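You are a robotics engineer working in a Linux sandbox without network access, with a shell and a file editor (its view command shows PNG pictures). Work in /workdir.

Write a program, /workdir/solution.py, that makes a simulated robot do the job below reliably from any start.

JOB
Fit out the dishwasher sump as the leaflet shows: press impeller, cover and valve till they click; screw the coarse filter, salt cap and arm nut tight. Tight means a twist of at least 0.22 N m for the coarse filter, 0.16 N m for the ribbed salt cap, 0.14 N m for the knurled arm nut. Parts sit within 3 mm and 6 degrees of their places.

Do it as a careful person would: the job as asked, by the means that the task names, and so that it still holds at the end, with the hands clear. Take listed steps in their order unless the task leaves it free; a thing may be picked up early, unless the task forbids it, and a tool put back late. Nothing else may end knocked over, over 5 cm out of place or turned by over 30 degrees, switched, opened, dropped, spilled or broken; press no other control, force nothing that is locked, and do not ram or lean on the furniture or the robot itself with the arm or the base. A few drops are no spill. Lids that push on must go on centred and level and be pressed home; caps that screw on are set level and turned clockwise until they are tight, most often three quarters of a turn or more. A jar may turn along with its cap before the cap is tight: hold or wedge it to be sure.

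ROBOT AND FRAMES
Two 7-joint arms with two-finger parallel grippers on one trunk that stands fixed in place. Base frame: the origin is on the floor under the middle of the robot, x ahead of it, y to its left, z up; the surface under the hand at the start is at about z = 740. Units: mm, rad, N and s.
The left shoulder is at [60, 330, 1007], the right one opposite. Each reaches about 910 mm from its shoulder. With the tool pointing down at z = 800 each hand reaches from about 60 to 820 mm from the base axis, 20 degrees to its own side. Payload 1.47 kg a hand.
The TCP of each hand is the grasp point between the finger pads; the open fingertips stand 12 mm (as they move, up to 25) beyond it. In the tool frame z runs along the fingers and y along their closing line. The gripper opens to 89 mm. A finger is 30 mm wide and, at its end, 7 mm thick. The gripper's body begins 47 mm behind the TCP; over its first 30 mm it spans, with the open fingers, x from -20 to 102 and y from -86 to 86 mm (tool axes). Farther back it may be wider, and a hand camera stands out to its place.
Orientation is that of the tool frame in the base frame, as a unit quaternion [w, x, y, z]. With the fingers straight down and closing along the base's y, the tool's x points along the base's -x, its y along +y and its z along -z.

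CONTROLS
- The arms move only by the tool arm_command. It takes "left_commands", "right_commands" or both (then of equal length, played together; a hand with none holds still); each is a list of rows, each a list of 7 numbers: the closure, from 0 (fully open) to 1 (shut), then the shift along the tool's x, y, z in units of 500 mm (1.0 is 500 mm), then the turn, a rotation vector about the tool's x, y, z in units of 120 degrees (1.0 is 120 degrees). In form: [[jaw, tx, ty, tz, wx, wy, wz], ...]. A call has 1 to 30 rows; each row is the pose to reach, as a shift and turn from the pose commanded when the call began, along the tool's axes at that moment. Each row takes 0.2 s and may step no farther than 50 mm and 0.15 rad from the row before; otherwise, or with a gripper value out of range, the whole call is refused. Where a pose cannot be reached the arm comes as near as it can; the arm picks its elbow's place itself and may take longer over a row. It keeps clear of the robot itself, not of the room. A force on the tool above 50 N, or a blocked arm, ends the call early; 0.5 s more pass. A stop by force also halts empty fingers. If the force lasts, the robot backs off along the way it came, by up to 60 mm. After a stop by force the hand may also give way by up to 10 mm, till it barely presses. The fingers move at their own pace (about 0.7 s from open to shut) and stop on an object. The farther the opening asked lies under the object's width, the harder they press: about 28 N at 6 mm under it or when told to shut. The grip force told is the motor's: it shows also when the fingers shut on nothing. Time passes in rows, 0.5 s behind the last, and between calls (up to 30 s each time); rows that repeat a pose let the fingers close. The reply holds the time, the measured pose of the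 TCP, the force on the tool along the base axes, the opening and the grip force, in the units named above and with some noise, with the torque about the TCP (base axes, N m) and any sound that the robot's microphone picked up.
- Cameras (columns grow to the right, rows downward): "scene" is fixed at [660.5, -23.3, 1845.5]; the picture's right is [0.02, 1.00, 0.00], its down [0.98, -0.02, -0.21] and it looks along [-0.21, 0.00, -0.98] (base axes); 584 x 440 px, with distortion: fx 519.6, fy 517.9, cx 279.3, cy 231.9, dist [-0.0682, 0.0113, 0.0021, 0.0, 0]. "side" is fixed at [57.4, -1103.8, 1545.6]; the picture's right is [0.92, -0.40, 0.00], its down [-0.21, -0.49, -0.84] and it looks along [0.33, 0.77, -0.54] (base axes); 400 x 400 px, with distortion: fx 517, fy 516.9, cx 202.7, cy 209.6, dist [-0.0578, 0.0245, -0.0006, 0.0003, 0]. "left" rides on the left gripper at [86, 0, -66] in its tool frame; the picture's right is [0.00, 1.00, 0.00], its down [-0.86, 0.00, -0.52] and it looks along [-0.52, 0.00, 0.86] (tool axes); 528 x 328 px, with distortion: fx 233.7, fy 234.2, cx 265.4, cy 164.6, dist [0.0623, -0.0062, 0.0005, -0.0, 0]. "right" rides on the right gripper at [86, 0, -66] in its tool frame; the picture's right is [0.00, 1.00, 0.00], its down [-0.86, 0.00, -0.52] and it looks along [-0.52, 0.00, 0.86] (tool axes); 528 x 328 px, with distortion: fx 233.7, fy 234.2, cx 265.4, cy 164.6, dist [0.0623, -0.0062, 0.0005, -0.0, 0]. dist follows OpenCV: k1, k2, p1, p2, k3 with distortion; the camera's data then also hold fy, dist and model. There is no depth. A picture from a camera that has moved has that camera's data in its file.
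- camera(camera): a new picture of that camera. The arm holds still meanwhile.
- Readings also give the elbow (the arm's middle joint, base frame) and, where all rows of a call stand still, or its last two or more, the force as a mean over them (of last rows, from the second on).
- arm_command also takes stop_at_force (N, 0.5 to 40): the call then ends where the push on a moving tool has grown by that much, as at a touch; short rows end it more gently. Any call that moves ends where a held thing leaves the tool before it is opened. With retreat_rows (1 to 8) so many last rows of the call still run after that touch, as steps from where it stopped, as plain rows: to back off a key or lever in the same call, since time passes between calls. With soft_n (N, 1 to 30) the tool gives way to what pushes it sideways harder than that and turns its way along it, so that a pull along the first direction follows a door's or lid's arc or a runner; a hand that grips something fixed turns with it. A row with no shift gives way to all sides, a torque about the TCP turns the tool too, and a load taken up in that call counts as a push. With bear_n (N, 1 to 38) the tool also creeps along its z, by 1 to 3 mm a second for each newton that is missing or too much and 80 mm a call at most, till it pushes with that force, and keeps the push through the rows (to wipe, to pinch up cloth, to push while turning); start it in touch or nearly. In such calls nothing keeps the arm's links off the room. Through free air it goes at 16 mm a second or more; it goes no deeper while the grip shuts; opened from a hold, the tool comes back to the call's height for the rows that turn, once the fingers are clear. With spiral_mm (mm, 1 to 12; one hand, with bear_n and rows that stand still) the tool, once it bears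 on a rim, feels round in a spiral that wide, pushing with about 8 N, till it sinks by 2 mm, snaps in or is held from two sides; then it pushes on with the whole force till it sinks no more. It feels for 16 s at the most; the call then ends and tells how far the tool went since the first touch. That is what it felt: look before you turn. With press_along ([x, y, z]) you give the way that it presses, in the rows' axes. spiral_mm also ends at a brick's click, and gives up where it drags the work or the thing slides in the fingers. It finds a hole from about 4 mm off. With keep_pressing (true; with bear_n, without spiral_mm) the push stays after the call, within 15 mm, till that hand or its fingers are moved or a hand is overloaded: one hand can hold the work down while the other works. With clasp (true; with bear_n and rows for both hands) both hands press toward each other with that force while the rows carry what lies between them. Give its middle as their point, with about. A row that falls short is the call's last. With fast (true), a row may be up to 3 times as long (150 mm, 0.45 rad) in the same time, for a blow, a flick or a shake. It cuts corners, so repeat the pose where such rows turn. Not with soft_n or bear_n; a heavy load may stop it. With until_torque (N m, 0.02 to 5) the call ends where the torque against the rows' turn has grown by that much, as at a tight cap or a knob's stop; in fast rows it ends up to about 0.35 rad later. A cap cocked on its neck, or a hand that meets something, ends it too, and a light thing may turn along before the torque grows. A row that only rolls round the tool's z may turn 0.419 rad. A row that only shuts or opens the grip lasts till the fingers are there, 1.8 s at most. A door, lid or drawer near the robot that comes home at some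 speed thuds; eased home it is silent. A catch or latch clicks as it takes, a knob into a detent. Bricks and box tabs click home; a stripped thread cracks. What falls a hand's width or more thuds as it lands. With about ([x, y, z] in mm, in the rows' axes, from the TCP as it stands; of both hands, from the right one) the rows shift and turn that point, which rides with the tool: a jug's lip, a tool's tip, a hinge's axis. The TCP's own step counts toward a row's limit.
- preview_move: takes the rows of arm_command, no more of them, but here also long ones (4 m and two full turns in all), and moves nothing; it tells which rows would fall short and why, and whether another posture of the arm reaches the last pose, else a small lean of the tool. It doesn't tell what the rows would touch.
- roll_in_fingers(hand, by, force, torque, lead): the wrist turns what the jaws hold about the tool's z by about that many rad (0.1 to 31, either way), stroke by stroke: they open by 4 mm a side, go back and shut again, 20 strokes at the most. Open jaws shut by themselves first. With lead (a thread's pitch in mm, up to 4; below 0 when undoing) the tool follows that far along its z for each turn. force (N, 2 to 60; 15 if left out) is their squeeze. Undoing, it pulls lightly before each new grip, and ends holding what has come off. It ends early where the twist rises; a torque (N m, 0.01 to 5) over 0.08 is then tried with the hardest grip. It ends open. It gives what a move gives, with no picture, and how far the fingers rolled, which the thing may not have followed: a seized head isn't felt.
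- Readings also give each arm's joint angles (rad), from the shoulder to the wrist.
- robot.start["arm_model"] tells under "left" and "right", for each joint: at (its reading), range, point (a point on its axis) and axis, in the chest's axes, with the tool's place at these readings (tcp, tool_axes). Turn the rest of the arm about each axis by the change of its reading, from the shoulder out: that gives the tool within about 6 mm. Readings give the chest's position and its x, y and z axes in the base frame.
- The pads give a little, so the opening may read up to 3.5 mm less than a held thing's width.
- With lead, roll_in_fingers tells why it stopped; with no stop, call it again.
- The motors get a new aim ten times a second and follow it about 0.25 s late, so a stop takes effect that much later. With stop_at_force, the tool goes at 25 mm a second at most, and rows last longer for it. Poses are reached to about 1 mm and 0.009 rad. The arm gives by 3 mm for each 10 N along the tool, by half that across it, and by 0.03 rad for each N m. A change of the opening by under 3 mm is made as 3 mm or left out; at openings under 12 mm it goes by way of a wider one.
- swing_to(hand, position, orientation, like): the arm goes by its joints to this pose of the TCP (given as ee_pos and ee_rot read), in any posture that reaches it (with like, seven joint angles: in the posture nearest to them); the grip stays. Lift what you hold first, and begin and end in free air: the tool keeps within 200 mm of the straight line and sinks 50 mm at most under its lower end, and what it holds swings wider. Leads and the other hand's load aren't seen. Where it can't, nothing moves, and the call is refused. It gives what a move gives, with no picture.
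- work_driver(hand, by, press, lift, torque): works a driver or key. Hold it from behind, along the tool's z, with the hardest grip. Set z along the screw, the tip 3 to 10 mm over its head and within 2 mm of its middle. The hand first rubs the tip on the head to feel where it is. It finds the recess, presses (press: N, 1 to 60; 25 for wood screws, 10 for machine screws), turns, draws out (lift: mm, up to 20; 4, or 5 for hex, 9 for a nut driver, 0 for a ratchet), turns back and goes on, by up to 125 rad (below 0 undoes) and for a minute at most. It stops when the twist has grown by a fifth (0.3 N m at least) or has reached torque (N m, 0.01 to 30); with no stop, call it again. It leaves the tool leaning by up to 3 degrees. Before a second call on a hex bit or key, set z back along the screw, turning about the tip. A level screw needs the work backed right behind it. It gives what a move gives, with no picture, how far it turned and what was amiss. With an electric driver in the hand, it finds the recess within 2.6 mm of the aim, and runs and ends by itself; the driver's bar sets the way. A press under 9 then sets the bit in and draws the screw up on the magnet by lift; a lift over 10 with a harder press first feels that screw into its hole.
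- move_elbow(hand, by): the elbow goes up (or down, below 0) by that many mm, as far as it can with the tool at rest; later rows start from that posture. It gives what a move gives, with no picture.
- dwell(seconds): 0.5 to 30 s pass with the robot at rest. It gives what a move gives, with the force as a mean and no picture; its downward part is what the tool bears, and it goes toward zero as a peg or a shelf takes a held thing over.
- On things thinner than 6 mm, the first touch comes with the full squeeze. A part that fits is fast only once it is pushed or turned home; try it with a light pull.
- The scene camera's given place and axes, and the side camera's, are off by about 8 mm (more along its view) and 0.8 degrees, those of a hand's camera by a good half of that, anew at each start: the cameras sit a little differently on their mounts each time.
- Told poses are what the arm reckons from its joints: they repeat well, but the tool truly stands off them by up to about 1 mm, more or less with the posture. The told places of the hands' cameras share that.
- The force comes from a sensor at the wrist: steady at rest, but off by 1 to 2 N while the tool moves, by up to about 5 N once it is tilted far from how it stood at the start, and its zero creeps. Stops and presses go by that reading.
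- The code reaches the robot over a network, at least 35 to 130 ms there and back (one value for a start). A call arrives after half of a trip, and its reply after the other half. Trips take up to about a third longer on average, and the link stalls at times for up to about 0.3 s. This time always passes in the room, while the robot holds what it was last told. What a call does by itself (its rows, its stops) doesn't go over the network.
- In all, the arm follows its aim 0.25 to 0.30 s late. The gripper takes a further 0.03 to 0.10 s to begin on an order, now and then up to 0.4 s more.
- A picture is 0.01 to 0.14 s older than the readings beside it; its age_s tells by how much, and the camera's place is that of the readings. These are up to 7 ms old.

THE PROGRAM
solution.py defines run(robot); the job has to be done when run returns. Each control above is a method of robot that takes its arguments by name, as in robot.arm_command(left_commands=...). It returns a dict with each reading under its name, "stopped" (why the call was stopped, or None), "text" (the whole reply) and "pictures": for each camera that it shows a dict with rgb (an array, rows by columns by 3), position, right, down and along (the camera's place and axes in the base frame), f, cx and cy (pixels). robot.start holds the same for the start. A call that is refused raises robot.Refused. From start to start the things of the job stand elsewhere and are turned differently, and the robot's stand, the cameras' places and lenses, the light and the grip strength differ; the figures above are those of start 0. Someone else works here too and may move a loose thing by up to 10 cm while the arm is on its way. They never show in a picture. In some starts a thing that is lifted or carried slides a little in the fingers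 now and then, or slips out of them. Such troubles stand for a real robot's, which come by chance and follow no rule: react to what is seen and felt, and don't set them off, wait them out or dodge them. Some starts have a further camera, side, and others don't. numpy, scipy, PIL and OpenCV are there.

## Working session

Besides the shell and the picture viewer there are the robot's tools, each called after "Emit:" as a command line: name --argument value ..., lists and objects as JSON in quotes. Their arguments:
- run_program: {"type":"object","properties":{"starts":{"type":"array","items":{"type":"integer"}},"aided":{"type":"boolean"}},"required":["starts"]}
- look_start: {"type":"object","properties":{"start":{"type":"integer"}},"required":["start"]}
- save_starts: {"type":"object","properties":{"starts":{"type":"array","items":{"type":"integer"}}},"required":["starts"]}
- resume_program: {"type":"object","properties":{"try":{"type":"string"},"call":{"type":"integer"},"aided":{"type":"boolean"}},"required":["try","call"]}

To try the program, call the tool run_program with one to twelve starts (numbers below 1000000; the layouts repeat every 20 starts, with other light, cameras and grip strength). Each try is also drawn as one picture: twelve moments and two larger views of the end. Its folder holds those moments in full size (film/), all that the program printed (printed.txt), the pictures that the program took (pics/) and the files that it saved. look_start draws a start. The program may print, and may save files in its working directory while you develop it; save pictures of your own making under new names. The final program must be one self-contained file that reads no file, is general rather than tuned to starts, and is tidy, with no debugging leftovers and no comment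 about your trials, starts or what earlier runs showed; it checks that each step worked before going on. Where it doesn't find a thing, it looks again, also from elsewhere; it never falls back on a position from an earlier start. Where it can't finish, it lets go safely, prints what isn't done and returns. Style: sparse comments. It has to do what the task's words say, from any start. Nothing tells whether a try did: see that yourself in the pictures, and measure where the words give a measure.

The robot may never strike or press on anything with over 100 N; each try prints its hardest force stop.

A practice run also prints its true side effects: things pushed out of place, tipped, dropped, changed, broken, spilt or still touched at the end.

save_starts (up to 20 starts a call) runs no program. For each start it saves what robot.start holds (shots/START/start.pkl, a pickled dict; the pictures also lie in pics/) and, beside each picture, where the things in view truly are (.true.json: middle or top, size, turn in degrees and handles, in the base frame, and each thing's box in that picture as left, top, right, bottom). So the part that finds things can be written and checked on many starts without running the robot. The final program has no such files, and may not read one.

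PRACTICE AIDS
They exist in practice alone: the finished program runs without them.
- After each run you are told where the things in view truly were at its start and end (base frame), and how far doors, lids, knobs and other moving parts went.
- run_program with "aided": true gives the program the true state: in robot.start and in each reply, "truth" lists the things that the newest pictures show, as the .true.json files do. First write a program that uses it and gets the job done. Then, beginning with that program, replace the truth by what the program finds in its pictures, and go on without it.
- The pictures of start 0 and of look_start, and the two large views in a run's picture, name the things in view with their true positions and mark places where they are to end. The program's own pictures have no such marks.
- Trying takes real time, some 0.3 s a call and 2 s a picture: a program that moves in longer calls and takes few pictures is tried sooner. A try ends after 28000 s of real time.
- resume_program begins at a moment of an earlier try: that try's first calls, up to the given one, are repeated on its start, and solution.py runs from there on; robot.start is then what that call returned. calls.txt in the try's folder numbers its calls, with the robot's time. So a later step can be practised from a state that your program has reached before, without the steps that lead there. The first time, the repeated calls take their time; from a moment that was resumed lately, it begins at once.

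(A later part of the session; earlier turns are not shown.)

View /tmp/a6.png

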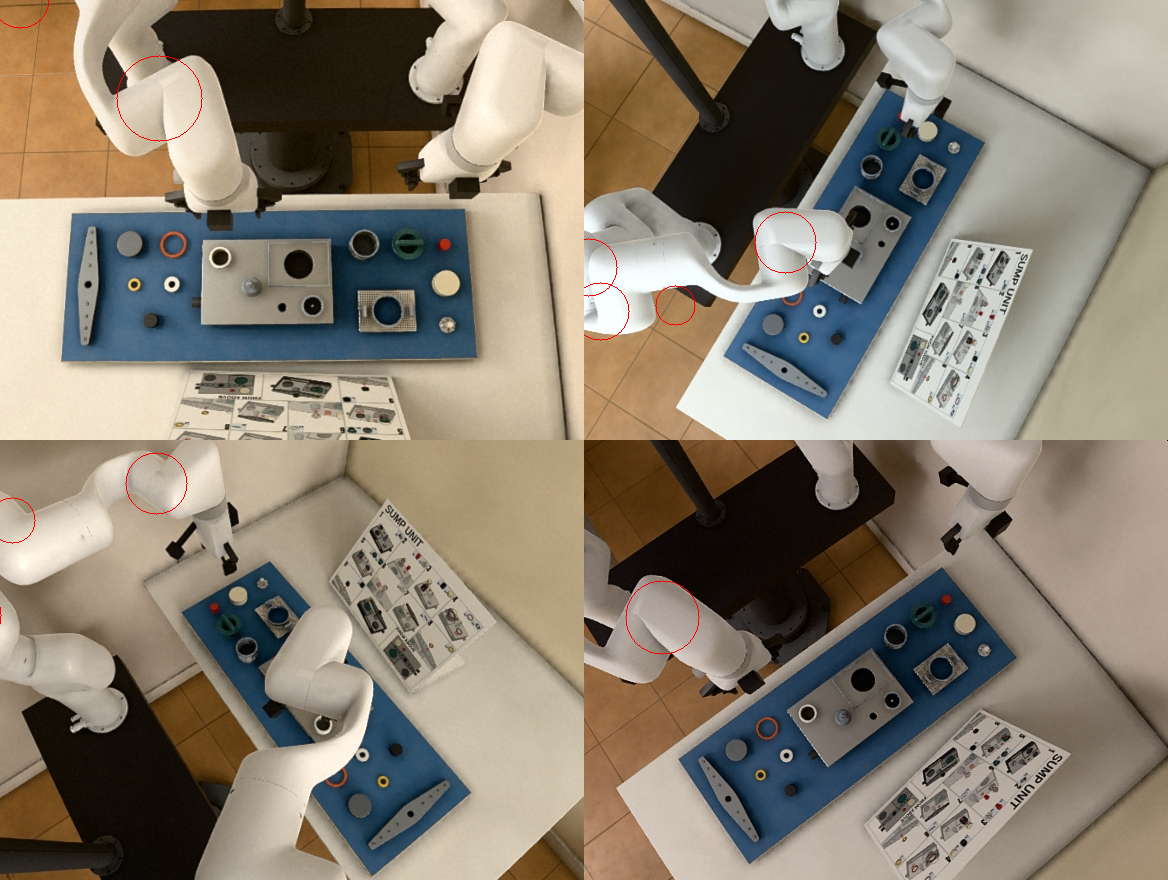

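```bash
mkdir -p /workdir/dev/src; cd /workdir/dev
cat > build.sh <<'EOF'
#!/bin/bash
cd /workdir/dev
python3 - "$@" <<'PY'
import sys,glob
parts=[open(f).read().strip('\n') for f in sorted(glob.glob('src/*.py'))+sys.argv[1:]]
open('/workdir/solution.py','w').write('\n\n\n'.join(parts)+'\n')
PY
python3 -c "import ast;ast.parse(open('/workdir/solution.py').read())"
EOF
chmod +x build.sh
cat > src/a_model.py <<'EOF'
"""Fits out the dishwasher sump in the order of the leaflet. Units: mm, rad, N, N m."""
from dataclasses import dataclass

import cv2
import numpy as np
from scipy.ndimage import gaussian_filter1d
from scipy.optimize import least_squares
from scipy.spatial.transform import Rotation

UP = np.array([0.0, 0.0, 1.0])
TABLE = 740.0
BOARD_HALF = np.array([160.0, 430.0])
BOARD_THICK = 22.0
DECK_HALF = np.array([85.0, 130.0])
DECK_HEIGHT = 50.0

# Places on the housing, from the middle of its deck.
PORT, WELL, SUMP, NECK, TOWER = (53, 30), (51, 90), (-33, 64), (-46, -92), (12, -30)


class Trouble(Exception):
    """A step went wrong in a way that another attempt may mend."""


@dataclass(eq=False)
class Part:
    name: str
    half: tuple         # half sizes in plan; one number for a round part
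    height: float
    width: float        # across the grip
    grip: float         # fingertips over the part's foot
    place: tuple
    entry: float        # foot over the deck where it first meets the housing
    seat: float         # foot over the deck when fitted
    fit: str            # "lay", "press" or "screw"
    torque: float = 0.0
    keyed: bool = False  # gripped across its own x only
    foot: np.ndarray = None
    yaw: float = 0.0
    fitted: bool = False


def kit():
    """The parts in the order of the leaflet."""
    return [
        Part("check valve", (11.5,), 28.7, 23, 19, PORT, 0, -15, "press"),
        Part("pump impeller", (16,), 24, 12.4, 15.5, WELL, 8, -6, "press"),
        Part("micro filter", (28.6,), 46, 57, 39, SUMP, 0, -40, "lay"),
        Part("pump cover", (26,), 22, 52, 8, WELL, 18, 0, "press"),
        Part("seal ring", (28,), 4, 56, 0.8, NECK, 18, 0, "lay"),
        Part("flat filter", (42, 58), 22, 67, 4.5, SUMP, 8, 0, "lay", keyed=True),
        Part("ribbed salt cap", (27,), 19, 54, 6, NECK, 18, 4, "screw", 0.16),
        Part("coarse filter", (33,), 56, 10, 43, SUMP, 12, -25, "screw", 0.22, keyed=True),
        Part("bearing ring", (16,), 7, 32, 1.0, TOWER, 73, 34, "lay"),
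        Part("short spray arm", (21, 125), 14, 42, 2.5, TOWER, 73, 41, "lay", keyed=True),
        Part("thrust washer", (13,), 4, 26, 0.8, TOWER, 73, 55, "lay"),
        Part("knurled arm nut", (14.6,), 18, 29, 5, TOWER, 73, 59, "screw", 0.14),
    ]


def rot_z(angle):
    c, s = np.cos(angle), np.sin(angle)
    return np.array([[c, -s, 0], [s, c, 0], [0, 0, 1.0]])


def rotvec(matrix):
    return Rotation.from_matrix(matrix).as_rotvec()


def turned(vector):
    return cv2.Rodrigues(np.asarray(vector, float))[0]


def wrap(angle, period=2 * np.pi):
    return (angle + period / 2) % period - period / 2


def tool(yaw, lean=0.0):
    """Fingers down with the camera toward yaw; lean tips the fingers toward the camera."""
    return rot_z(yaw) @ turned([0, -lean, 0]) @ np.diag([1.0, -1.0, -1.0])


def fingertip(opening):
    """How far the fingertips stand beyond the TCP."""
    return np.sqrt(55 ** 2 - (opening / 2 - 9) ** 2) - 30


def hand_points(opening):
    """Points on the outside of the gripper and its camera, in the tool frame."""
    tip, inner = fingertip(opening), opening / 2
    sides = [(inner, tip), (inner + 7, tip), (inner + 13, tip - 25), (inner + 22, tip - 38),
             (inner + 42, -47)]
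    points = [(x, s * y, z) for y, z in sides for s in (1, -1) for x in (-15, 0, 15)]
    points += [(x, y, -47) for x in (-20, 20) for y in (-50, -25, 0, 25, 50)]
    points += [(x, y, z) for x in (50, 76, 102) for y in (-25, 0, 25) for z in (-47, -95)]
    points += [(x, y, -150) for x, y in ((-85, 0), (0, 60), (0, -60))]
    return np.array(points, float)
EOF
cat > src/c_arm.py <<'EOF'
class Linkage:
    """The arm's kinematics, to foresee where the elbow will go."""

    def __init__(self, start, side):
        model = start["arm_model"][side]
        origin, axes = np.array(start["chest position"]), np.array(start["chest axes"])
        self.zero = np.array(model["at"])
        self.points = np.array(model["point"]) @ axes + origin
        self.axes = np.array(model["axis"]) @ axes
        self.axes /= np.linalg.norm(self.axes, axis=1, keepdims=True)
        self.tcp = np.array(model["tcp"]) @ axes + origin
        self.tool = Rotation.from_matrix((np.array(model["tool_axes"]) @ axes).T).as_matrix()

    def forward(self, joints):
        rot, shift, points, axes = np.eye(3), np.zeros(3), [], []
        for point, axis, angle in zip(self.points, self.axes, joints - self.zero):
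            points.append(rot @ point + shift)
            axes.append(rot @ axis)
            step = turned(axis * angle)
            shift, rot = shift + rot @ (point - step @ point), rot @ step
        return rot @ self.tcp + shift, rot @ self.tool, np.array(points), np.array(axes)

    def solve(self, joints, pos, rot, locked=None):
        joints = np.array(joints, float)
        for _ in range(30):
            p, r, points, axes = self.forward(joints)
            miss = np.r_[pos - p, 300 * cv2.Rodrigues(rot @ r.T)[0].ravel()]
            if np.linalg.norm(miss) < 2:
                break
            jac = np.vstack([np.cross(axes, p - points).T, 300 * axes.T])
            if locked is not None:
                jac[:, locked] = 0
            step = np.linalg.solve(jac.T @ jac + 50 * np.eye(7), jac.T @ miss)
            joints += step / max(1, np.abs(step).max() / 0.2)
        return joints

    def outermost(self, joints, poses):
        """How far to its side the elbow's housing gets while the tool follows the poses."""
        reach = []
        for pos, rot in poses:
            joints = self.solve(joints, pos, rot)
            _, _, points, axes = self.forward(joints)
            reach.append(abs(points[3][1]) + 80 * abs(axes[3][1]) + 50)
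        return max(reach)


class Arm:
    def __init__(self, robot, side):
        self.robot, self.side = robot, side
        self.sign = 1 if side == "left" else -1
        self.linkage = Linkage(robot.start, side)
        self.shoulder = self.linkage.points[0]
        self.mount = np.zeros(6)
        self.jaw = 0.0
        self.load = None
        self.heard = ""
        self.read(robot.start)

    def read(self, reply):
        def get(name):
            return np.array(reply[f"{self.side}_{name}"], float)

        self.reply = reply
        self.pos, self.joints = get("ee_pos"), get("joint angles")
        self.rot = Rotation.from_quat(np.roll(get("ee_rot"), -1)).as_matrix()
        self.force, self.torque = get("wrist_force"), get("torque")
        self.opening, self.squeeze = float(get("grip_width")), float(get("finger_force"))
        self.heard += "".join(t for t in reply["text"].splitlines() if t.startswith("heard"))
        return reply

    def bearing(self, pos):
        return np.arctan2(*(pos - self.shoulder)[1::-1])

    @property
    def yaw(self):
        """The camera's direction, counted on the turn that the wrist is on."""
        rough = self.bearing(self.pos) + self.sign * self.joints[6]
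        return rough + wrap(np.arctan2(self.rot[1, 0], self.rot[0, 0]) - rough)

    def ceiling(self, pos):
        """The greatest height at which the upright tool gets to this spot."""
        out = max(np.linalg.norm((pos - self.shoulder)[:2]) - 76, 0)
        return self.shoulder[2] - 247 + np.sqrt(max(643 ** 2 - out ** 2, 0))

    def command(self, rows, **options):
        rows = [[float(v) for v in row] for row in rows]
        return self.read(self.robot.arm_command(**{f"{self.side}_commands": rows}, **options))

    def follow(self, poses, **options):
        """Runs through the poses; tells whether it got to the last."""
        for first in range(0, len(poses), 14):
            rows = [np.r_[self.jaw, self.rot.T @ (p - self.pos) / 500,
                          rotvec(self.rot.T @ r) / np.radians(120)] for p, r in poses[first:first + 14]]
            if self.command(rows, **options)["stopped"]:
                return False
        return True

    def line(self, pos, rot=None, step=35.0, **options):
        turn = np.zeros(3) if rot is None else rotvec(self.rot.T @ rot)
        count = int(max(np.linalg.norm(pos - self.pos) / step, np.linalg.norm(turn) / 0.12)) + 1
        poses = [(self.pos + (pos - self.pos) * t, self.rot @ turned(turn * t))
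                 for t in np.arange(1, count + 1) / count]
        return self.follow(poses + poses[-1:], **options)

    def settle(self, pos, rot, within=0.25):
        for _ in range(5):
            self.line(pos, rot)
            miss = pos - self.pos
            if (np.linalg.norm(miss[:2]) < within and abs(miss[2]) < 2 * within
                    and np.linalg.norm(rotvec(self.rot.T @ rot)) < 0.006):
                return
        if np.linalg.norm(miss) > 2.5:
            raise Trouble(f"the {self.side} hand did not get to its place")

    def rise(self, by, step=35.0, **options):
        return self.line(self.pos + by * UP, step=step, **options)

    def jaws(self, opening):
        self.jaw = float(np.clip(1 - opening / 89, 0, 1))
        self.command([[self.jaw] + [0] * 6])

    def bear(self, force, rows=6, **options):
        self.command([[self.jaw] + [0] * 6] * rows, bear_n=force, **options)

    def tuck_elbow(self, poses, limit):
        """Swivels the elbow first if the poses would take it out beyond the limit."""
        if self.linkage.outermost(self.joints, poses) <= limit:
            return
        postures = []
        for swivel in (0.0, -0.3, 0.3, -0.6):
            guess = self.joints + (self.joints[2] - swivel) * np.array([1, 0, -1, 0, 0, 0, 0])
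            postures.append(self.linkage.solve(guess, self.pos, self.rot, locked=2))
        best = min(postures, key=lambda q: max(self.linkage.outermost(q, poses), limit - 10))
        if abs(best[2] - self.joints[2]) > 0.08:
            self.read(self.robot.swing_to(
                hand=self.side, position=self.pos.tolist(), like=best.tolist(),
                orientation=np.roll(Rotation.from_matrix(self.rot).as_quat(), 1).tolist()))
EOF
cat > src/d_bench.py <<'EOF'
class Bench:
    """What stands where, and hand poses and paths that keep clear of it."""

    def __init__(self, parts):
        self.parts = parts
        self.board, self.board_yaw = None, 0.0
        self.deck, self.deck_yaw = None, 0.0

    @property
    def floor(self):
        return self.deck[2] - DECK_HEIGHT

    def on_deck(self, place, height=0.0):
        return self.deck + rot_z(self.deck_yaw) @ np.r_[place, height]

    def on_board(self, points):
        return (points - self.board) @ rot_z(self.board_yaw)

    def solids(self, without=()):
        """Upright prisms as (middle of the top, yaw, half sizes)."""
        fixed = [((0, 0), 0, DECK_HALF), ((25, -141), -12, (12, 12)), (SUMP, 4, (46, 62)),
                 (WELL, 8, (22,)), (NECK, 18, (22,)), (TOWER, 34, (20,)), (TOWER, 73, (7,))]
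        solids = [(self.on_deck(place, top), self.deck_yaw, half) for place, top, half in fixed]
        return solids + [(p.foot + p.height * UP, p.yaw, p.half) for p in self.parts
                         if p.foot is not None and p not in without]

    @staticmethod
    def plan_gap(points, solid):
        top, yaw, half = solid
        local = (points - top) @ rot_z(yaw)
        if len(half) == 1:
            return np.linalg.norm(local[..., :2], axis=-1) - half[0]
        return (np.abs(local[..., :2]) - half).max(axis=-1)

    def clearance(self, points, without=()):
        """The least gap to the things, to the leaflet behind the board and to the walls beside it."""
        local = self.on_board(points)
        gaps = [BOARD_HALF[0] + 25 + 0.6 * (points[:, 2] - TABLE) - local[:, 0],
                BOARD_HALF[1] + 130 - np.abs(local[:, 1])]
        gaps += [np.maximum(self.plan_gap(points, s), points[:, 2] - s[0][2]) for s in self.solids(without)]
        return min(gap.min() for gap in gaps)

    def load_points(self, arm):
        if arm.load is None:
            return np.zeros((0, 3))
        part = arm.load
        hy, hx = part.half[0], part.half[-1]
        depth = fingertip(part.width) + part.grip
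        return np.array([(x, y, depth) for x in np.linspace(-hx, hx, 2 * int(hx / 12) + 3)
                         for y in np.linspace(-hy, hy, 2 * int(hy / 12) + 3)])

    def travel(self, arm, pos, yaw, lean=0.0):
        """Up, across at the lowest safe height, and down to the pose."""
        start, start_yaw = arm.pos, arm.yaw
        start_lean = np.arcsin(arm.rot[2, 0])
        count = int(max(np.linalg.norm((pos - start)[:2]) / 30, abs(yaw - start_yaw) / 0.13,
                        abs(lean - start_lean) / 0.05)) + 1
        share = np.arange(count + 1) / count
        spots = start + share[:, None] * (pos - start)
        rots = [tool(start_yaw + t * (yaw - start_yaw), start_lean + t * (lean - start_lean)) for t in share]
        body = np.vstack([hand_points(arm.opening), self.load_points(arm)])

        def clear_height(spot, rot):
            points = np.r_[spot[:2], 0] + body @ rot.T
            tops = [self.floor - points[:, 2].min()]
            for solid in self.solids([arm.load]):
                near = self.plan_gap(points, solid) < 22
                if near.any():
                    tops.append(solid[0][2] - points[near, 2].min())
            return max(tops)

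        needed = np.array([clear_height(s, r) for s, r in zip(spots, rots)])
        height = max(needed.max() + 15, min(start[2], pos[2]))
        level = np.maximum(np.linspace(max(start[2], height), max(pos[2], height), count + 1), height)
        if not lean and abs(start_lean) < 0.05:
            level = np.maximum(np.minimum(level, [arm.ceiling(s) for s in spots]), needed + 6)
        poses = [(np.r_[s[:2], z], r) for s, z, r in zip(spots, level, rots)]
        if level[0] > start[2] + 2:
            arm.line(poses[0][0])
        arm.tuck_elbow(poses[1::2] + [(pos, rots[-1])], arm.sign * self.board[1] + BOARD_HALF[1] + 140)
        down = [(poses[-1][0] + (pos - poses[-1][0]) * t, rots[-1])
                for t in np.linspace(0, 1, int(abs(level[-1] - pos[2]) / 30) + 2)]
        if not arm.follow(poses[1:] + down + down[-1:]):
            raise Trouble(f"the {arm.side} hand was stopped on its way")
        if np.linalg.norm(arm.pos - pos) > 2:
            arm.settle(pos, rots[-1], within=1.5)

    def yaws(self, arm, pos, opening, part=None, key=None):
        """Free directions for the hand at a spot, as (gap, yaw); with key, only those across it."""
        middle = arm.bearing(pos)
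        if key is None:
            options = middle + np.radians(np.arange(-135, 136, 15))
        else:
            options = [y for y in key + np.pi * (np.arange(-2, 2) + 0.5) if abs(y - middle) < 2.6]
        body = hand_points(opening)
        return [(self.clearance(pos + body @ tool(y).T, [part]), y) for y in options]
EOF
cat > e4.py <<'EOF'
import pickle
LOG = open('log.txt', 'w')
def log(*a): print(*a, file=LOG, flush=True)
SKIP = ('ee_', 'wrist_force', 'torque:', 'grip_width', 'finger_force', 'joint angles', 'elbow:', 'chest', 'joints allow', 'hardest', 'stops so far', 'time:', 'mean force')
def info(a, tag=''):
    extra = [l[:150] for l in a.reply['text'].split('\n') if not any(k in l[:30] for k in SKIP)]
    log('%.0f' % a.reply['time'], tag, (a.pos - BENCH.deck).round(1), 'F', a.force, 'Tz', a.torque[2], 'w', a.opening, a.squeeze, extra or '')
def see(a, part, shot):
    out = a.read(a.robot.camera(camera=a.side))
    pic = dict(out['pictures'][a.side]); pic['truth'] = out['truth']; pic['opening'] = a.opening
    pickle.dump(pic, open(part.name.replace(' ', '_') + '_' + shot + '.pkl', 'wb'))
    for t in out['truth']:
        if t['name'] == part.name:
            log('     TRUE', shot, (np.array(t['centre']) - BENCH.deck)[:2], 'foot', t['foot_top_z'][0] - 812, t['yaw'], t['tilt'])
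            return t
def best(arm, opts): return max(opts, key=lambda o: min(o[0], 10) - abs(o[1] - arm.yaw))[1]
def run(robot):
    global BENCH
    L, R = Arm(robot, 'left'), Arm(robot, 'right')
    parts = kit(); b = BENCH = Bench(parts)
    T = {t['name']: t for t in robot.start['truth']}
    b.deck = np.array(T['sump housing']['centre']) + [0, 11, -11]; b.board = b.deck - 50 * UP
    for p in parts:
        p.foot = np.r_[T[p.name]['centre'][:2], T[p.name]['foot_top_z'][0]]
        p.yaw = np.radians(T[p.name]['yaw'] + 90)
    def park(a): b.travel(a, np.array([340, a.sign * 300., 980]), -a.sign * 1.0)
    park(L); park(R); info(L); log(L.joints, R.joints)
    last = L
    for p in parts:
        a = L if p.foot[1] > b.deck[1] else R
        if a is not last: park(last)
        last = a
        log('==', p.name)
        wide = p.width + 14
        gp = p.foot + (p.grip + fingertip(p.width)) * UP
        yaw = best(a, b.yaws(a, gp, wide, p, p.yaw if p.keyed else None))
        a.jaws(wide)
        b.travel(a, p.foot + (p.height + 70) * UP, yaw)
        t = see(a, p, 'look')
        gp[:2] = t['centre'][:2]
        b.travel(a, np.r_[gp[:2], p.foot[2] + p.height + 35], yaw)
        a.line(gp + 3 * UP, tool(yaw), step=15)
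        t0 = a.reply['time']; a.settle(gp, tool(yaw)); info(a, 'settled in %.1f err %s' % (a.reply['time'] - t0, (a.pos - gp).round(2)))
        a.jaws(p.width - (2 if p.name == 'seal ring' else 20)); info(a, 'grip'); a.load = p
        a.rise(20); see(a, p, 'lift')
        depth = p.grip + fingertip(p.width)
        seat = b.on_deck(p.place, p.seat + depth)
        yaw = best(a, b.yaws(a, seat, p.width + 8, p, b.deck_yaw if p.keyed and p.fit != 'screw' else None))
        if p.fit == 'screw': yaw = a.bearing(seat) + 2.4
        entry = b.on_deck(p.place, p.entry + depth)
        b.travel(a, entry + 18 * UP, yaw); see(a, p, 'hover')
        t0 = a.reply['time']; a.settle(entry + 2 * UP, tool(yaw)); info(a, 'settled in %.1f' % (a.reply['time'] - t0))
        def foot(): return 'foot %.1f' % (a.pos[2] - depth - 812)
        for k in range(5):
            z = a.pos[2]; a.bear(4); info(a, 'bear ' + foot())
            if z - a.pos[2] < 1: break
        see(a, p, 'down')
        if p.fit == 'press':
            a.heard = ''
            for f in (10, 15, 20, 25, 30, 35):
                a.bear(f, 4); info(a, 'press ' + foot())
                if a.heard: break
            a.bear(1, 8); info(a, 'unload ' + foot())
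            a.rise(3, step=.5); info(a, 'pull ' + foot()); see(a, p, 'pull'); a.bear(1, 6)
        if p.fit == 'screw':
            for k in range(14):
                if a.yaw - a.bearing(a.pos) < -1.8:
                    a.bear(1, 4); a.jaws(p.width + 10); a.rise(p.height - p.grip + 6); y = a.yaw + np.pi; z = a.pos
                    a.follow([(z, tool(v)) for v in np.linspace(a.yaw, y, 26)]); a.settle(z - (p.height - p.grip + 6) * UP, tool(y)); a.jaws(0); info(a, 'regrip')
                a.command([[a.jaw, 0, 0, 0, 0, 0, v / 2.0944] for v in np.linspace(.1, .8, 8)], bear_n=5, until_torque=p.torque * 1.3)
                info(a, 'turn %.2f ' % a.yaw + foot())
                if a.reply['stopped']: break
            see(a, p, 'tight')
        a.bear(1, 4); a.jaws(p.width + 10); info(a, 'open'); a.load = None
        a.rise(p.height - p.grip + 45); t = see(a, p, 'after')
        p.foot = b.on_deck(p.place, p.seat); p.yaw = b.deck_yaw
    park(R); robot.camera(camera='scene')
EOF
./build.sh e4.py
```

```text
(no output)
```

Emit:
run_program --starts '[14]' --aided true

```text
start 14: the program crashed; ended at 17 s after 8 calls; force stops 0; side effects: none; picture: runs/006_start14/film.png
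truly, at the start (base frame, mm): micro filter middle [463.0, 235.0, 785.0], turned -90.0 degrees; flat filter middle [598.0, 280.0, 781.0], turned -90.0 degrees; seal ring middle [453.0, -165.0, 764.0], turned -90.0 degrees; bearing ring middle [538.0, -165.0, 765.0], turned -90.0 degrees; short spray arm middle [538.0, -340.0, 769.0], turned 0.0 degrees; thrust washer middle [538.0, -245.0, 764.0], turned -90.0 degrees; pump impeller middle [628.0, 405.0, 774.0], turned -90.0 degrees; pump cover middle [543.0, 405.0, 773.0], turned -90.0 degrees; check valve middle [463.0, 405.0, 776.0], turned -90.0 degrees; coarse filter middle [463.0, 325.0, 790.0], turned -90.0 degrees; ribbed salt cap middle [453.0, -255.0, 771.0], turned -90.0 degrees; knurled arm nut middle [613.0, -205.0, 771.0], turned -90.0 degrees; sump housing middle [538.0, 24.0, 823.0], turned -90.0 degrees; sump kit board middle [538.0, 35.0, 755.0], turned -90.0 degrees
truly, at the end (base frame, mm): micro filter middle [463.0, 235.0, 785.0], turned -90.0 degrees; flat filter middle [598.0, 280.0, 781.0], turned -90.0 degrees; seal ring middle [453.0, -165.0, 764.0], turned -90.0 degrees; bearing ring middle [538.0, -165.0, 765.0], turned -90.0 degrees; short spray arm middle [538.0, -340.0, 769.0], turned 0.0 degrees; thrust washer middle [538.0, -245.0, 764.0], turned -90.0 degrees; pump impeller middle [628.0, 405.0, 774.0], turned -90.0 degrees; pump cover middle [543.0, 405.0, 773.0], turned -90.0 degrees; check valve middle [463.0, 405.0, 776.0], turned -90.0 degrees; coarse filter middle [463.0, 325.0, 790.0], turned -90.0 degrees; ribbed salt cap middle [453.0, -255.0, 771.0], turned -90.0 degrees; knurled arm nut middle [613.0, -205.0, 771.0], turned -90.0 degrees; sump housing middle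 [538.0, 24.0, 823.0], turned -90.0 degrees; sump kit board middle [538.0, 35.0, 755.0], turned -90.0 degrees
Traceback (most recent call last):
  File "solution.py", line 375, in run
    t = see(a, p, 'look')
  File "solution.py", line 345, in see
    out = a.read(a.robot.camera(camera=a.side))
  File "solution.py", line 163, in read
    self.pos, self.joints = get("ee_pos"), get("joint angles")
                            ~~~^^^^^^^^^^
  File "solution.py", line 160, in get
    return np.array(reply[f"{self.side}_{name}"], float)
                    ~~~~~^^^^^^^^^^^^^^^^^^^^^^^
KeyError: 'left_ee_pos'
```

```bash
cd /workdir/runs; d=$(ls -d * | tail -1); cat $d/log.txt | cut -c1-220 | sed 's/  */ /g'
```

```text
9 [-197.7 265.2 167.7] F [ 0.4 0.2 -0.1] Tz 0.01 w 88.8 0.0 
[-0.016 -0.679 0.101 2.587 0.068 1.234 -0.962] [ 0.04 -0.679 0.056 2.587 0.037 1.236 -0.925]
== check valve
```

```bash
cd /workdir/dev; sed -i 's/out = a.read(a.robot.camera(camera=a.side))/out = a.robot.camera(camera=a.side)/' e4.py; ./build.sh e4.py
```

```text
(no output)
```

Emit:
run_program --starts '[14]' --aided true

```text
start 14: the program ran to its end; ended at 580 s after 452 calls; force stops 0; side effects: none; picture: runs/007_start14/film.png
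truly, at the start (base frame, mm): micro filter middle [463.0, 235.0, 785.0], turned -90.0 degrees; flat filter middle [598.0, 280.0, 781.0], turned -90.0 degrees; seal ring middle [453.0, -165.0, 764.0], turned -90.0 degrees; bearing ring middle [538.0, -165.0, 765.0], turned -90.0 degrees; short spray arm middle [538.0, -340.0, 769.0], turned 0.0 degrees; thrust washer middle [538.0, -245.0, 764.0], turned -90.0 degrees; pump impeller middle [628.0, 405.0, 774.0], turned -90.0 degrees; pump cover middle [543.0, 405.0, 773.0], turned -90.0 degrees; check valve middle [463.0, 405.0, 776.0], turned -90.0 degrees; coarse filter middle [463.0, 325.0, 790.0], turned -90.0 degrees; ribbed salt cap middle [453.0, -255.0, 771.0], turned -90.0 degrees; knurled arm nut middle [613.0, -205.0, 771.0], turned -90.0 degrees; sump housing middle [538.0, 24.0, 823.0], turned -90.0 degrees; sump kit board middle [538.0, 35.0, 755.0], turned -90.0 degrees
truly, at the end (base frame, mm): micro filter middle [505.0, 99.0, 801.0], turned -89.0 degrees; flat filter middle [505.0, 99.0, 823.0], turned -89.0 degrees; seal ring middle [454.0, -165.0, 764.0], turned -90.0 degrees; bearing ring middle [551.0, 5.0, 849.0], turned -90.0 degrees; short spray arm middle [551.0, 5.0, 860.0], turned -90.0 degrees; thrust washer middle [550.0, 5.0, 869.0], turned -95.0 degrees; pump impeller middle [589.0, 125.0, 818.0], turned -83.0 degrees; pump cover middle [589.0, 125.0, 823.0], turned -45.0 degrees; check valve middle [591.0, 65.0, 811.0], turned -97.0 degrees; coarse filter middle [505.0, 99.0, 817.0], turned -62.0 degrees; ribbed salt cap middle [493.0, -57.0, 827.0], turned 102.0 degrees; knurled arm nut middle [550.0, 5.0, 886.0], turned -92.0 degrees; sump housing middle [538.0, 24.0, 823.0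], turned -90.0 degrees; sump kit board middle [538.0, 35.0, 755.0], turned -90.0 degrees
```

```bash
cd /workdir/runs; d=$(ls -d * | tail -1); cat $d/log.txt | cut -c1-220 | sed 's/  */ /g'
```

```text
9 [-197.4 265. 167.1] F [ 0.4 0.1 -0.1] Tz 0.01 w 88.8 0.0 
[-0.019 -0.684 0.108 2.592 0.066 1.227 -0.953] [ 0.04 -0.682 0.054 2.59 0.037 1.232 -0.925]
== check valve
 TRUE look [-75. 370.] foot -50.0 -90.0 0
23 settled in 2.9 err [0.1 0.2 0.26] [-74.9 370.2 -5.8] F [ 0.3 0.5 -0.2] Tz 0.01 w 36.8 0.0 
24 grip [-75.8 370.6 -5.6] F [ 0.3 0.3 -0.3] Tz 0.01 w 22.4 28.3 
 TRUE lift [-75. 370.] foot -30.0 -90.0 0
 TRUE hover [53. 31.] foot 18.0 -97.0 1
33 settled in 2.0 [53. 30.2 46.2] F [ 0.1 -0.1 0. ] Tz 0.0 w 22.4 27.7 
34 bear foot -6.9 [52.7 30.2 37. ] F [ 0.7 -0.3 0.2] Tz 0.01 w 22.4 27.8 
36 bear foot -14.6 [53.2 30. 29.3] F [0.3 0. 4.4] Tz 0.02 w 22.4 27.9 
38 bear foot -14.6 [53.2 30.1 29.3] F [0.3 0.1 4.5] Tz 0.02 w 22.4 27.5 
 TRUE down [53. 30.] foot -15.0 -97.0 0
39 press foot -14.7 [53.5 29.8 29.2] F [-2. 2.3 10.8] Tz 0.02 w 22.4 28.0 
41 press foot -14.8 [53.6 29.8 29.1] F [-5.4 3.2 16. ] Tz 0.02 w 22.4 28.4 
42 press foot -14.9 [53.6 29.8 29. ] F [-7.1 5.2 20.7] Tz 0.02 w 22.4 28.0 
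43 press foot -15.8 [53.2 29.9 28.1] F [-9.6 5.4 24.1] Tz 0.03 w 22.4 28.4 ['heard: snap']
46 unload foot -15.8 [53.1 30. 28.1] F [ 2.6 -1.5 1.8] Tz 0.02 w 22.4 27.7 
48 pull foot -15.8 [53.1 30. 28.1] F [ 5.1 -2.8 -3.1] Tz 0.04 w 22.4 28.2 
 TRUE pull [53. 30.] foot -16.0 -97.0 0
52 open [52.6 30.3 27.6] F [0. 0. 0.3] Tz 0.01 w 33.2 0.1 
 TRUE after [53. 30.] foot -16.0 -97.0 0
== pump impeller
 TRUE look [ 90. 370.] foot -50.0 -90.0 0
66 settled in 4.8 err [ 0. 0.4 -0.23] [ 90. 370.4 -9.8] F [0. 0.1 0.1] Tz 0.02 w 26.4 0.0 
67 grip [ 90.1 370.4 -9.7] F [0. 0.1 0.2] Tz 0.02 w 12.0 27.8 
 TRUE lift [ 90. 371.] foot -30.0 -90.0 0
 TRUE hover [51. 90.] foot 26.0 -89.0 0
74 settled in 1.9 [51.2 90. 50.8] F [0.6 0.2 0. ] Tz 0.01 w 12.0 28.0 
76 bear foot -0.3 [51.8 89.7 40.1] F [0.5 0.1 0.3] Tz 0.01 w 12.0 27.8 
78 bear foot -5.9 [51.4 90. 34.5] F [-1.1 0.7 3.8] Tz 0.02 w 12.0 28.1 
80 bear foot -5.9 [51.5 90. 34.5] F [-1.4 0.8 4.1] Tz 0.01 w 12.0 27.3 
 TRUE down [51. 90.] foot -6.0 -88.0 0
81 press foot -5.9 [51.5 90. 34.5] F [-4.9 2.3 10.8] Tz 0.01 w 12.0 27.9 
82 press foot -6.0 [51.5 90. 34.4] F [-7.4 3.4 15.8] Tz 0.01 w 12.0 27.5 
84 press foot -6.1 [51.6 90. 34.3] F [-10. 4.4 20.7] Tz 0.02 w 12.0 27.6 
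85 press foot -7.3 [51.9 89.5 33.1] F [-10.4 4.4 24.1] Tz -0.01 w 11.6 27.9 
86 press foot -7.3 [51.9 89.6 33.1] F [-13.8 6. 30.1] Tz 0.04 w 11.6 28.2 
88 press foot -7.4 [52. 89.5 33. ] F [-16.1 8.2 34.8] Tz 0.14 w 11.6 28.1 
90 unload foot -7.2 [51.3 89.6 33.2] F [ 1.1 -1.1 0.7] Tz 0.0 w 11.6 27.8 
92 pull foot -4.1 [51.5 89.7 36.3] F [0.1 0.4 0.1] Tz 0.01 w 11.6 28.2 
 TRUE pull [51. 90.] foot -3.0 -84.0 1
96 open [51.4 89.4 33.2] F [ 0.6 -0.3 1.2] Tz 0.01 w 22.8 0.0 
 TRUE after [51. 90.] foot -6.0 -83.0 0
== micro filter
 TRUE look [-75. 200.] foot -50.0 -90.0 0
108 settled in 4.8 err [ 0.5 -0.2 0.57] [-74.5 199.8 11. ] F [0.2 0.1 0. ] Tz 0.01 w 70.4 0.0 
109 grip [-74.5 199.8 11.1] F [0.3 0.1 0.1] Tz 0.02 w 57.2 27.6 
 TRUE lift [-75. 201.] foot -30.0 -90.0 0
 TRUE hover [-33. 64.] foot 17.0 -89.0 0
118 settled in 4.9 [-32.8 63.5 62.3] F [0.6 0. 0.1] Tz 0.01 w 57.2 27.9 
120 bear foot -7.9 [-33.7 63.9 52.5] F [0.4 0. 0.3] Tz 0.02 w 57.2 28.2 
122 bear foot -16.8 [-33.5 64. 43.6] F [ 0.7 -0.1 0.4] Tz 0.01 w 57.2 28.4 
124 bear foot -25.6 [-33. 63.9 34.8] F [0.6 0. 0. ] Tz 0.01 w 57.2 27.7 
126 bear foot -33.5 [-32.3 63.5 26.9] F [ 0.4 -0.3 3.6] Tz 0.01 w 57.2 27.9 
127 bear foot -33.5 [-32.2 63.5 26.9] F [ 0.4 -0.3 3.6] Tz 0.0 w 57.2 28.3 
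 TRUE down [-33. 64.] foot -34.0 -89.0 0
130 open [-33.5 64.2 26.9] F [0.3 0.3 0.6] Tz -0.01 w 67.2 0.2 
 TRUE after [-34. 65.] foot -34.0 -89.0 0
== pump cover
 TRUE look [ 5. 370.] foot -50.0 -90.0 0
140 settled in 1.9 err [-0.2 0. -0.11] [ 4.8 370. -19.8] F [ 0.5 -0.1 0. ] Tz 0.02 w 67.2 0.0 
141 grip [ 4.7 370. -19.7] F [ 0.4 -0.1 0.3] Tz 0.01 w 51.2 28.2 
 TRUE lift [ 4. 370.] foot -30.0 -90.0 0
 TRUE hover [50. 89.] foot 35.0 -45.0 0
151 settled in 4.8 [50.9 90. 50.1] F [0.6 0. 0. ] Tz 0.02 w 50.8 27.7 
153 bear foot 8.9 [51.3 90.4 39.2] F [0.7 0.1 0. ] Tz 0.02 w 50.8 27.5 
154 bear foot 1.1 [51.9 90. 31.4] F [-1.2 0.5 4.9] Tz 0.02 w 50.8 28.1 
156 bear foot 1.1 [51.7 89.9 31.4] F [-0.1 -0.2 4.4] Tz 0.01 w 50.8 28.1 
 TRUE down [51. 90.] foot 1.0 -45.0 0
158 press foot 1.0 [51.9 89.9 31.3] F [-2.9 1.9 10.8] Tz 0.02 w 51.2 27.6 
159 press foot 0.9 [52. 89.9 31.2] F [-5.6 3. 16.1] Tz 0.02 w 51.2 27.6 
160 press foot 0.1 [51.4 90.3 30.4] F [-9.9 5.3 20.9] Tz 0.03 w 50.8 27.8 ['heard: snap']
162 unload foot 0.1 [51.4 90.2 30.4] F [-0.9 0.7 2.4] Tz 0.07 w 50.8 28.0 
165 pull foot 0.1 [51.5 90.2 30.4] F [ 1.3 -0.6 -4.6] Tz 0.08 w 50.8 28.0 
 TRUE pull [51. 90.] foot 0.0 -45.0 0
169 open [51.2 89.3 30. ] F [0.7 0.4 0. ] Tz 0.0 w 62.0 0.1 
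 TRUE after [51. 90.] foot 0.0 -46.0 0
== seal ring
 TRUE look [ -85. -200.] foot -50.0 -90.0 0
181 settled in 1.9 err [ 0. 0.2 -0.11] [ -85. -199.8 -27.7] F [ 0.1 0. -0.2] Tz 0.0 w 70.0 0.2 
182 grip [ -85.1 -199.9 -27.7] F [ 0.2 -0.3 -0.3] Tz 0.0 w 54.8 1.4 
 TRUE lift [ -84. -200.] foot -43.0 -90.0 0
 TRUE hover [ -84. -200.] foot -50.0 -90.0 0
191 settled in 4.8 [-45.4 -92. 42.3] F [ 0. -0.3 -0.5] Tz -0.01 w 54.0 0.1 
193 bear foot 9.9 [-45.9 -92.3 32.3] F [-0.1 -0.2 -0.3] Tz -0.01 w 54.0 0.0 
194 bear foot -0.1 [-45.7 -91.6 22.3] F [-0.4 -0.3 2.2] Tz -0.05 w 54.0 0.4 
196 bear foot -0.1 [-45.7 -91.6 22.3] F [-1.9 -1.1 3.8] Tz -0.01 w 54.0 0.6 
 TRUE down [ -84. -200.] foot -50.0 -90.0 0
198 open [-46.2 -92.2 21.1] F [ 0.1 -0.2 0. ] Tz -0.01 w 66.0 0.0 
 TRUE after [ -84. -200.] foot -50.0 -90.0 0
== flat filter
 TRUE look [ 60. 245.] foot -42.0 -90.0 0
214 settled in 4.8 err [ 0. -0.9 -0.14] [ 60. 244.1 -18.4] F [0.9 0.2 0.2] Tz 0.0 w 80.8 0.0 
216 grip [ 59.9 243.9 -18.2] F [0.5 0.2 1.1] Tz 0.01 w 66.8 27.7 
 TRUE lift [ 59. 246.] foot -22.0 -90.0 0
 TRUE hover [-33. 66.] foot 26.0 -89.0 1
225 settled in 4.8 [-33. 64.5 34.3] F [ 0.5 0.5 -0.5] Tz 0.03 w 66.8 28.0 
227 bear foot 9.8 [-32.3 63.3 33.5] F [-0.3 0. 3.3] Tz -0.01 w 66.8 28.6 
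 TRUE down [-32. 65.] foot 6.0 -89.0 4
229 open [-32.7 63.7 33.6] F [ 0.4 0.4 -0.1] Tz 0.01 w 76.8 0.1 
 TRUE after [-33. 64.] foot 0.0 -89.0 3
== ribbed salt cap
 TRUE look [ -85. -290.] foot -50.0 -90.0 0
244 settled in 4.8 err [ 0. 1.1 -0.87] [ -85. -288.9 -22.9] F [ 0.1 -0.1 -0.7] Tz -0.01 w 68.8 0.1 
245 grip [ -85. -288.9 -22.8] F [ 0. -0.3 -0.3] Tz -0.01 w 54.0 27.7 
 TRUE lift [ -85. -290.] foot -29.0 -90.0 0
 TRUE hover [-45. -92.] foot 37.0 24.0 0
257 settled in 4.8 [-46.2 -92.2 48.4] F [ 0.2 -0.2 -0.9] Tz -0.01 w 54.0 28.2 
258 bear foot 10.1 [-45.9 -91.9 38.1] F [-0.5 -0.4 1.3] Tz -0.01 w 54.0 27.9 
260 bear foot 10.1 [-45.9 -91.9 38.1] F [-1.7 -1.1 3.6] Tz 0.0 w 54.0 28.2 
 TRUE down [-45. -92.] foot 11.0 24.0 0
262 turn 2.17 foot 9.8 [-45.6 -91.5 37.8] F [-1.4 -1. 3.9] Tz 0.03 w 54.0 28.1 
265 turn 1.37 foot 9.5 [-45. -91.4 37.5] F [0. 1. 2.9] Tz 0.02 w 54.0 28.4 
267 turn 0.57 foot 9.1 [-44.7 -91.7 37.1] F [ 0. -0.4 4.6] Tz 0.03 w 54.0 27.6 
269 turn -0.24 foot 8.6 [-44.9 -92.1 36.6] F [-2.8 -3. 6.1] Tz 0.01 w 54.0 28.4 
271 turn -1.04 foot 8.2 [-45.2 -92.5 36.2] F [-1.8 -2.4 5.2] Tz 0.02 w 54.0 27.2 
273 turn -1.84 foot 7.9 [-45.6 -92.6 35.9] F [-0.6 -2.1 3. ] Tz 0.02 w 54.0 27.8 
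286 regrip [-45.4 -92. 35.8] F [ 0.2 -0.1 -0.6] Tz -0.01 w 54.0 27.3 
288 turn 0.50 foot 7.4 [-45.3 -92. 35.4] F [-2.4 -1.7 4.9] Tz 0.03 w 54.0 28.3 
291 turn -0.30 foot 7.2 [-45.3 -91.9 35.2] F [-2.1 -1.4 4.7] Tz 0.03 w 54.0 28.1 
293 turn -1.10 foot 6.8 [-45.3 -92.1 34.8] F [-1.9 -1.6 4.7] Tz 0.03 w 54.0 28.0 
295 turn -1.89 foot 6.1 [-45.4 -92.2 34.1] F [-1.9 -1.9 5.1] Tz 0.03 w 54.0 27.8 
311 regrip [-45.8 -93. 33.6] F [ 2.4 -1.3 -0.7] Tz 0.02 w 54.4 28.1 
313 turn 0.44 foot 5.1 [-46.1 -92.5 33.1] F [-2.1 -1.9 5.6] Tz 0.03 w 54.4 28.3 
315 turn -0.36 foot 4.9 [-46.3 -91.6 32.9] F [-1. 0.1 4.5] Tz 0.03 w 54.4 28.0 
317 turn -1.16 foot 4.4 [-45.7 -91. 32.4] F [0.4 0.9 4.1] Tz 0.02 w 54.4 28.1 
320 turn -1.97 foot 3.9 [-45. -91.1 31.9] F [1.5 0.1 5.5] Tz 0.03 w 54.4 28.0 
 TRUE tight [-45. -92.] foot 5.0 102.0 0
322 open [-45. -91.1 31.8] F [ 0.2 0.1 -0.5] Tz -0.01 w 64.4 0.0 
 TRUE after [-45. -92.] foot 6.0 102.0 0
== coarse filter
 TRUE look [-75. 290.] foot -50.0 -90.0 0
342 settled in 4.8 err [-0.7 0.6 -0.05] [-75.7 290.6 17.8] F [ 0.4 0.3 -0.2] Tz 0.01 w 23.6 0.1 
344 grip [-75.7 290.5 17.8] F [ 0.4 0.3 -0.2] Tz 0.0 w 10.0 28.5 
 TRUE lift [-75. 291.] foot -30.0 -90.0 0
 TRUE hover [-33. 64.] foot 30.0 110.0 0
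355 settled in 1.0 [-33. 64.1 82. ] F [ 0.5 0.5 -0.2] Tz 0.01 w 10.0 28.1 
356 bear foot 4.2 [-32.7 63.9 72.1] F [0.3 0.1 0. ] Tz 0.01 w 10.0 28.0 
358 bear foot -5.7 [-33.2 64.4 62.2] F [ 0.6 -0.1 -0.6] Tz 0.0 w 10.0 28.0 
360 bear foot -16.6 [-32.7 64. 51.3] F [ 0.5 0.4 -0.3] Tz 0.01 w 10.0 28.1 
362 bear foot -21.5 [-32.9 64.1 46.4] F [-1.6 1.4 3.9] Tz 0.01 w 10.0 28.0 
363 bear foot -21.5 [-32.9 64.1 46.4] F [-1.6 1.4 4. ] Tz 0.0 w 10.0 28.0 
 TRUE down [-33. 64.] foot -21.0 110.0 0
366 turn 1.13 foot -22.2 [-32.9 64.1 45.7] F [-2.1 1.9 5.9] Tz 0.05 w 10.0 27.3 
368 turn 0.33 foot -22.7 [-32.9 64.2 45.2] F [-2.2 1.7 5.8] Tz 0.06 w 10.0 28.0 
370 turn -0.47 foot -23.0 [-33. 64.3 44.9] F [-1. 1.1 4.4] Tz 0.05 w 10.0 27.7 
372 turn -1.08 foot -23.4 [-32.9 64.3 44.5] F [0.3 0.5 0.5] Tz -0.23 w 10.0 27.9 ['stopped in row 7 (left hand): the torque grew by the amount asked; the commanded pose is now the measured one']
 TRUE tight [-33. 64.] foot -23.0 -62.0 0
374 open [-33. 64.3 43.6] F [0.6 0.2 0.1] Tz 0.02 w 20.0 0.0 
 TRUE after [-33. 64.] foot -23.0 -62.0 0
== bearing ring
 TRUE look [ 0. -200.] foot -50.0 -90.0 0
390 settled in 4.8 err [-0.1 0.2 0.75] [-1.000e-01 -1.998e+02 -2.370e+01] F [ 0.1 0.1 -0.9] Tz -0.01 w 46.4 0.0 
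390 grip [-1.000e-01 -1.998e+02 -2.370e+01] F [ 0.1 0.1 -0.7] Tz -0.01 w 32.0 28.3 
 TRUE lift [ 0. -200.] foot -30.0 -90.0 0
 TRUE hover [ 12. -30.] foot 89.0 -90.0 0
400 settled in 4.8 [ 12. -30. 99.9] F [ 0.1 0.1 -0.7] Tz -0.01 w 32.0 27.6 
402 bear foot 62.4 [ 12. -30. 88.] F [ 0.2 0.4 -0.6] Tz -0.01 w 32.0 27.5 
404 bear foot 51.3 [ 11.9 -30. 76.9] F [ 0. 0.1 -0.7] Tz -0.01 w 32.0 27.9 
406 bear foot 38.9 [ 12. -30.2 64.5] F [ 0.2 0.1 -0.7] Tz -0.01 w 32.0 27.9 
407 bear foot 34.8 [ 12.8 -29.3 60.4] F [-2.6 -1.3 5. ] Tz 0.01 w 32.0 27.6 
409 bear foot 34.8 [ 12.7 -29.4 60.4] F [-0.6 0.4 3.9] Tz 0.01 w 32.0 27.7 
 TRUE down [ 13. -29.] foot 34.0 -90.0 0
411 open [ 12.3 -30.1 59.4] F [ 0. 0.1 -0.6] Tz 0.0 w 41.6 0.1 
 TRUE after [ 12. -30.] foot 34.0 -90.0 0
== short spray arm
 TRUE look [ 0. -375.] foot -50.0 0.0 0
426 settled in 4.8 err [-0.3 -0.1 0.13] [-3.000e-01 -3.751e+02 -2.370e+01] F [ 0.2 0.4 -0.3] Tz 0.0 w 55.6 0.0 
427 grip [-2.000e-01 -3.751e+02 -2.370e+01] F [ 0.1 0.2 -0.3] Tz -0.01 w 42.0 28.1 
 TRUE lift [ 1. -375.] foot -30.0 0.0 0
 TRUE hover [ 12. -31.] foot 91.0 -90.0 0
438 settled in 4.8 [ 12.2 -30.5 100.9] F [ 0. 0.4 -1.1] Tz 0.0 w 42.0 27.9 
440 bear foot 63.1 [ 12.2 -29.8 89.3] F [ 0. 0.4 -0.9] Tz -0.01 w 42.0 27.7 
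442 bear foot 51.9 [ 11.8 -30.2 78.1] F [ 0.1 0.6 -1.1] Tz -0.01 w 42.0 28.3 
444 bear foot 41.2 [ 12.3 -30.1 67.4] F [0.1 0.3 1.6] Tz 0.0 w 42.0 28.2 
445 bear foot 41.1 [ 12.4 -30. 67.3] F [-0.4 0.1 3.3] Tz 0.0 w 42.0 28.0 
 TRUE down [ 12. -30.] foot 40.0 -90.0 0
448 open [ 12.3 -30.1 67.3] F [-0.1 0.4 -0.4] Tz 0.0 w 52.4 0.1 
 TRUE after [ 12. -30.] foot 41.0 -90.0 0
== thrust washer
 TRUE look [ 0. -280.] foot -50.0 -90.0 0
461 settled in 5.0 err [ 0. -0.2 0.35] [ 0. -280.2 -24. ] F [-0.3 0.2 -0.6] Tz -0.01 w 40.4 0.0 
462 grip [ 0. -280.2 -24. ] F [-0.2 0.3 -0.6] Tz -0.01 w 26.0 28.3 
 TRUE lift [ 0. -280.] foot -31.0 -90.0 0
 TRUE hover [ 11. -29.] foot 91.0 -95.0 0
472 settled in 4.8 [ 11.4 -29.9 100.5] F [-0.2 0.3 -0.8] Tz -0.01 w 26.0 27.6 
474 bear foot 63.2 [ 11.3 -30.3 88.9] F [-0.2 0.5 -0.5] Tz -0.01 w 26.0 28.1 
476 bear foot 55.3 [ 11.8 -30.5 81. ] F [-1.1 -0.5 4.4] Tz 0.0 w 26.0 27.9 
478 bear foot 55.2 [ 12.2 -30.1 80.9] F [-1.1 -0.5 4.4] Tz 0.0 w 26.0 27.1 
 TRUE down [ 12. -30.] foot 55.0 -95.0 1
480 open [ 11.7 -30.6 80.9] F [ 0.1 0.2 -0.5] Tz -0.01 w 35.6 0.0 
 TRUE after [ 12. -30.] foot 55.0 -95.0 0
== knurled arm nut
 TRUE look [ 75. -240.] foot -50.0 -90.0 0
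490 settled in 1.9 err [ 0. 0.1 -0.12] [ 75. -239.9 -20.4] F [-0.2 0.5 -0.6] Tz -0.01 w 42.8 0.1 
491 grip [ 74.9 -239.9 -20.4] F [ 0.1 0.4 -0.7] Tz -0.01 w 30.0 28.1 
 TRUE lift [ 75. -240.] foot -30.0 -90.0 0
 TRUE hover [ 12. -30.] foot 91.0 -171.0 0
504 settled in 1.0 [ 12.2 -30.1 104.3] F [ 0. 0.4 -0.8] Tz -0.01 w 30.0 27.6 
506 bear foot 67.3 [ 12.4 -29.9 97. ] F [-1.7 -0.7 4.3] Tz -0.01 w 30.0 27.8 
508 bear foot 67.3 [ 12.4 -29.9 97. ] F [-1.2 -0.4 2.9] Tz -0.01 w 30.0 28.0 
 TRUE down [ 12. -30.] foot 67.0 -171.0 0
510 turn 2.20 foot 67.1 [ 12.5 -29.8 96.8] F [-1.9 -1.4 4.6] Tz 0.02 w 30.0 28.0 
512 turn 1.40 foot 67.0 [ 12.5 -29.8 96.7] F [-2.3 -1.5 4.9] Tz 0.02 w 30.0 28.1 
514 turn 0.60 foot 66.8 [ 12.5 -29.9 96.5] F [-2.1 -0.7 4.8] Tz 0.02 w 30.0 28.3 
516 turn -0.20 foot 66.5 [ 12.3 -29.8 96.2] F [-2. -1. 4.5] Tz -0.01 w 30.0 27.6 
518 turn -1.00 foot 66.3 [ 12.2 -29.8 96. ] F [-2.5 -1.3 6.1] Tz 0.01 w 30.0 28.0 
521 turn -1.80 foot 66.2 [ 12.2 -29.8 95.9] F [-1.6 -0.9 3.9] Tz 0.02 w 30.0 27.9 
536 regrip [ 12.1 -29.9 94.7] F [-0.4 0.4 -0.5] Tz -0.01 w 29.6 27.4 
538 turn 0.54 foot 64.8 [ 11.9 -29.8 94.5] F [-2.8 -1.4 5.1] Tz 0.02 w 29.6 28.6 
540 turn -0.26 foot 64.7 [ 11.9 -29.6 94.4] F [-3.1 0.3 4.6] Tz 0.0 w 29.6 27.9 
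542 turn -1.06 foot 64.5 [ 12.2 -29.5 94.2] F [-2.8 0.4 3.7] Tz -0.04 w 30.0 27.6 
545 turn -1.87 foot 64.3 [ 12.4 -29.5 94. ] F [-2.8 -1.2 4.9] Tz 0.01 w 29.6 27.9 
560 regrip [ 12.2 -30.5 94.1] F [-1.5 0.3 -0.3] Tz -0.01 w 29.6 28.1 
562 turn 0.47 foot 64.4 [ 11.9 -30.2 94.1] F [-4.6 -1.1 5.5] Tz 0.02 w 29.6 27.8 
564 turn -0.33 foot 64.3 [ 11.8 -29.6 94. ] F [-1.9 1.1 4.4] Tz 0.01 w 29.6 27.4 
567 turn -1.13 foot 64.2 [ 12.2 -29.2 93.9] F [-2.3 0.5 5.8] Tz 0.01 w 29.6 28.1 
569 turn -1.93 foot 63.7 [ 12.7 -29.2 93.4] F [-0.8 1.8 5. ] Tz 0.01 w 29.6 28.4 
 TRUE tight [ 12. -30.] foot 65.0 -92.0 0
571 open [ 12.7 -31.1 91.3] F [ 0.1 0.4 -0.8] Tz -0.02 w 38.8 0.0 
 TRUE after [ 12. -30.] foot 65.0 -92.0 0
```

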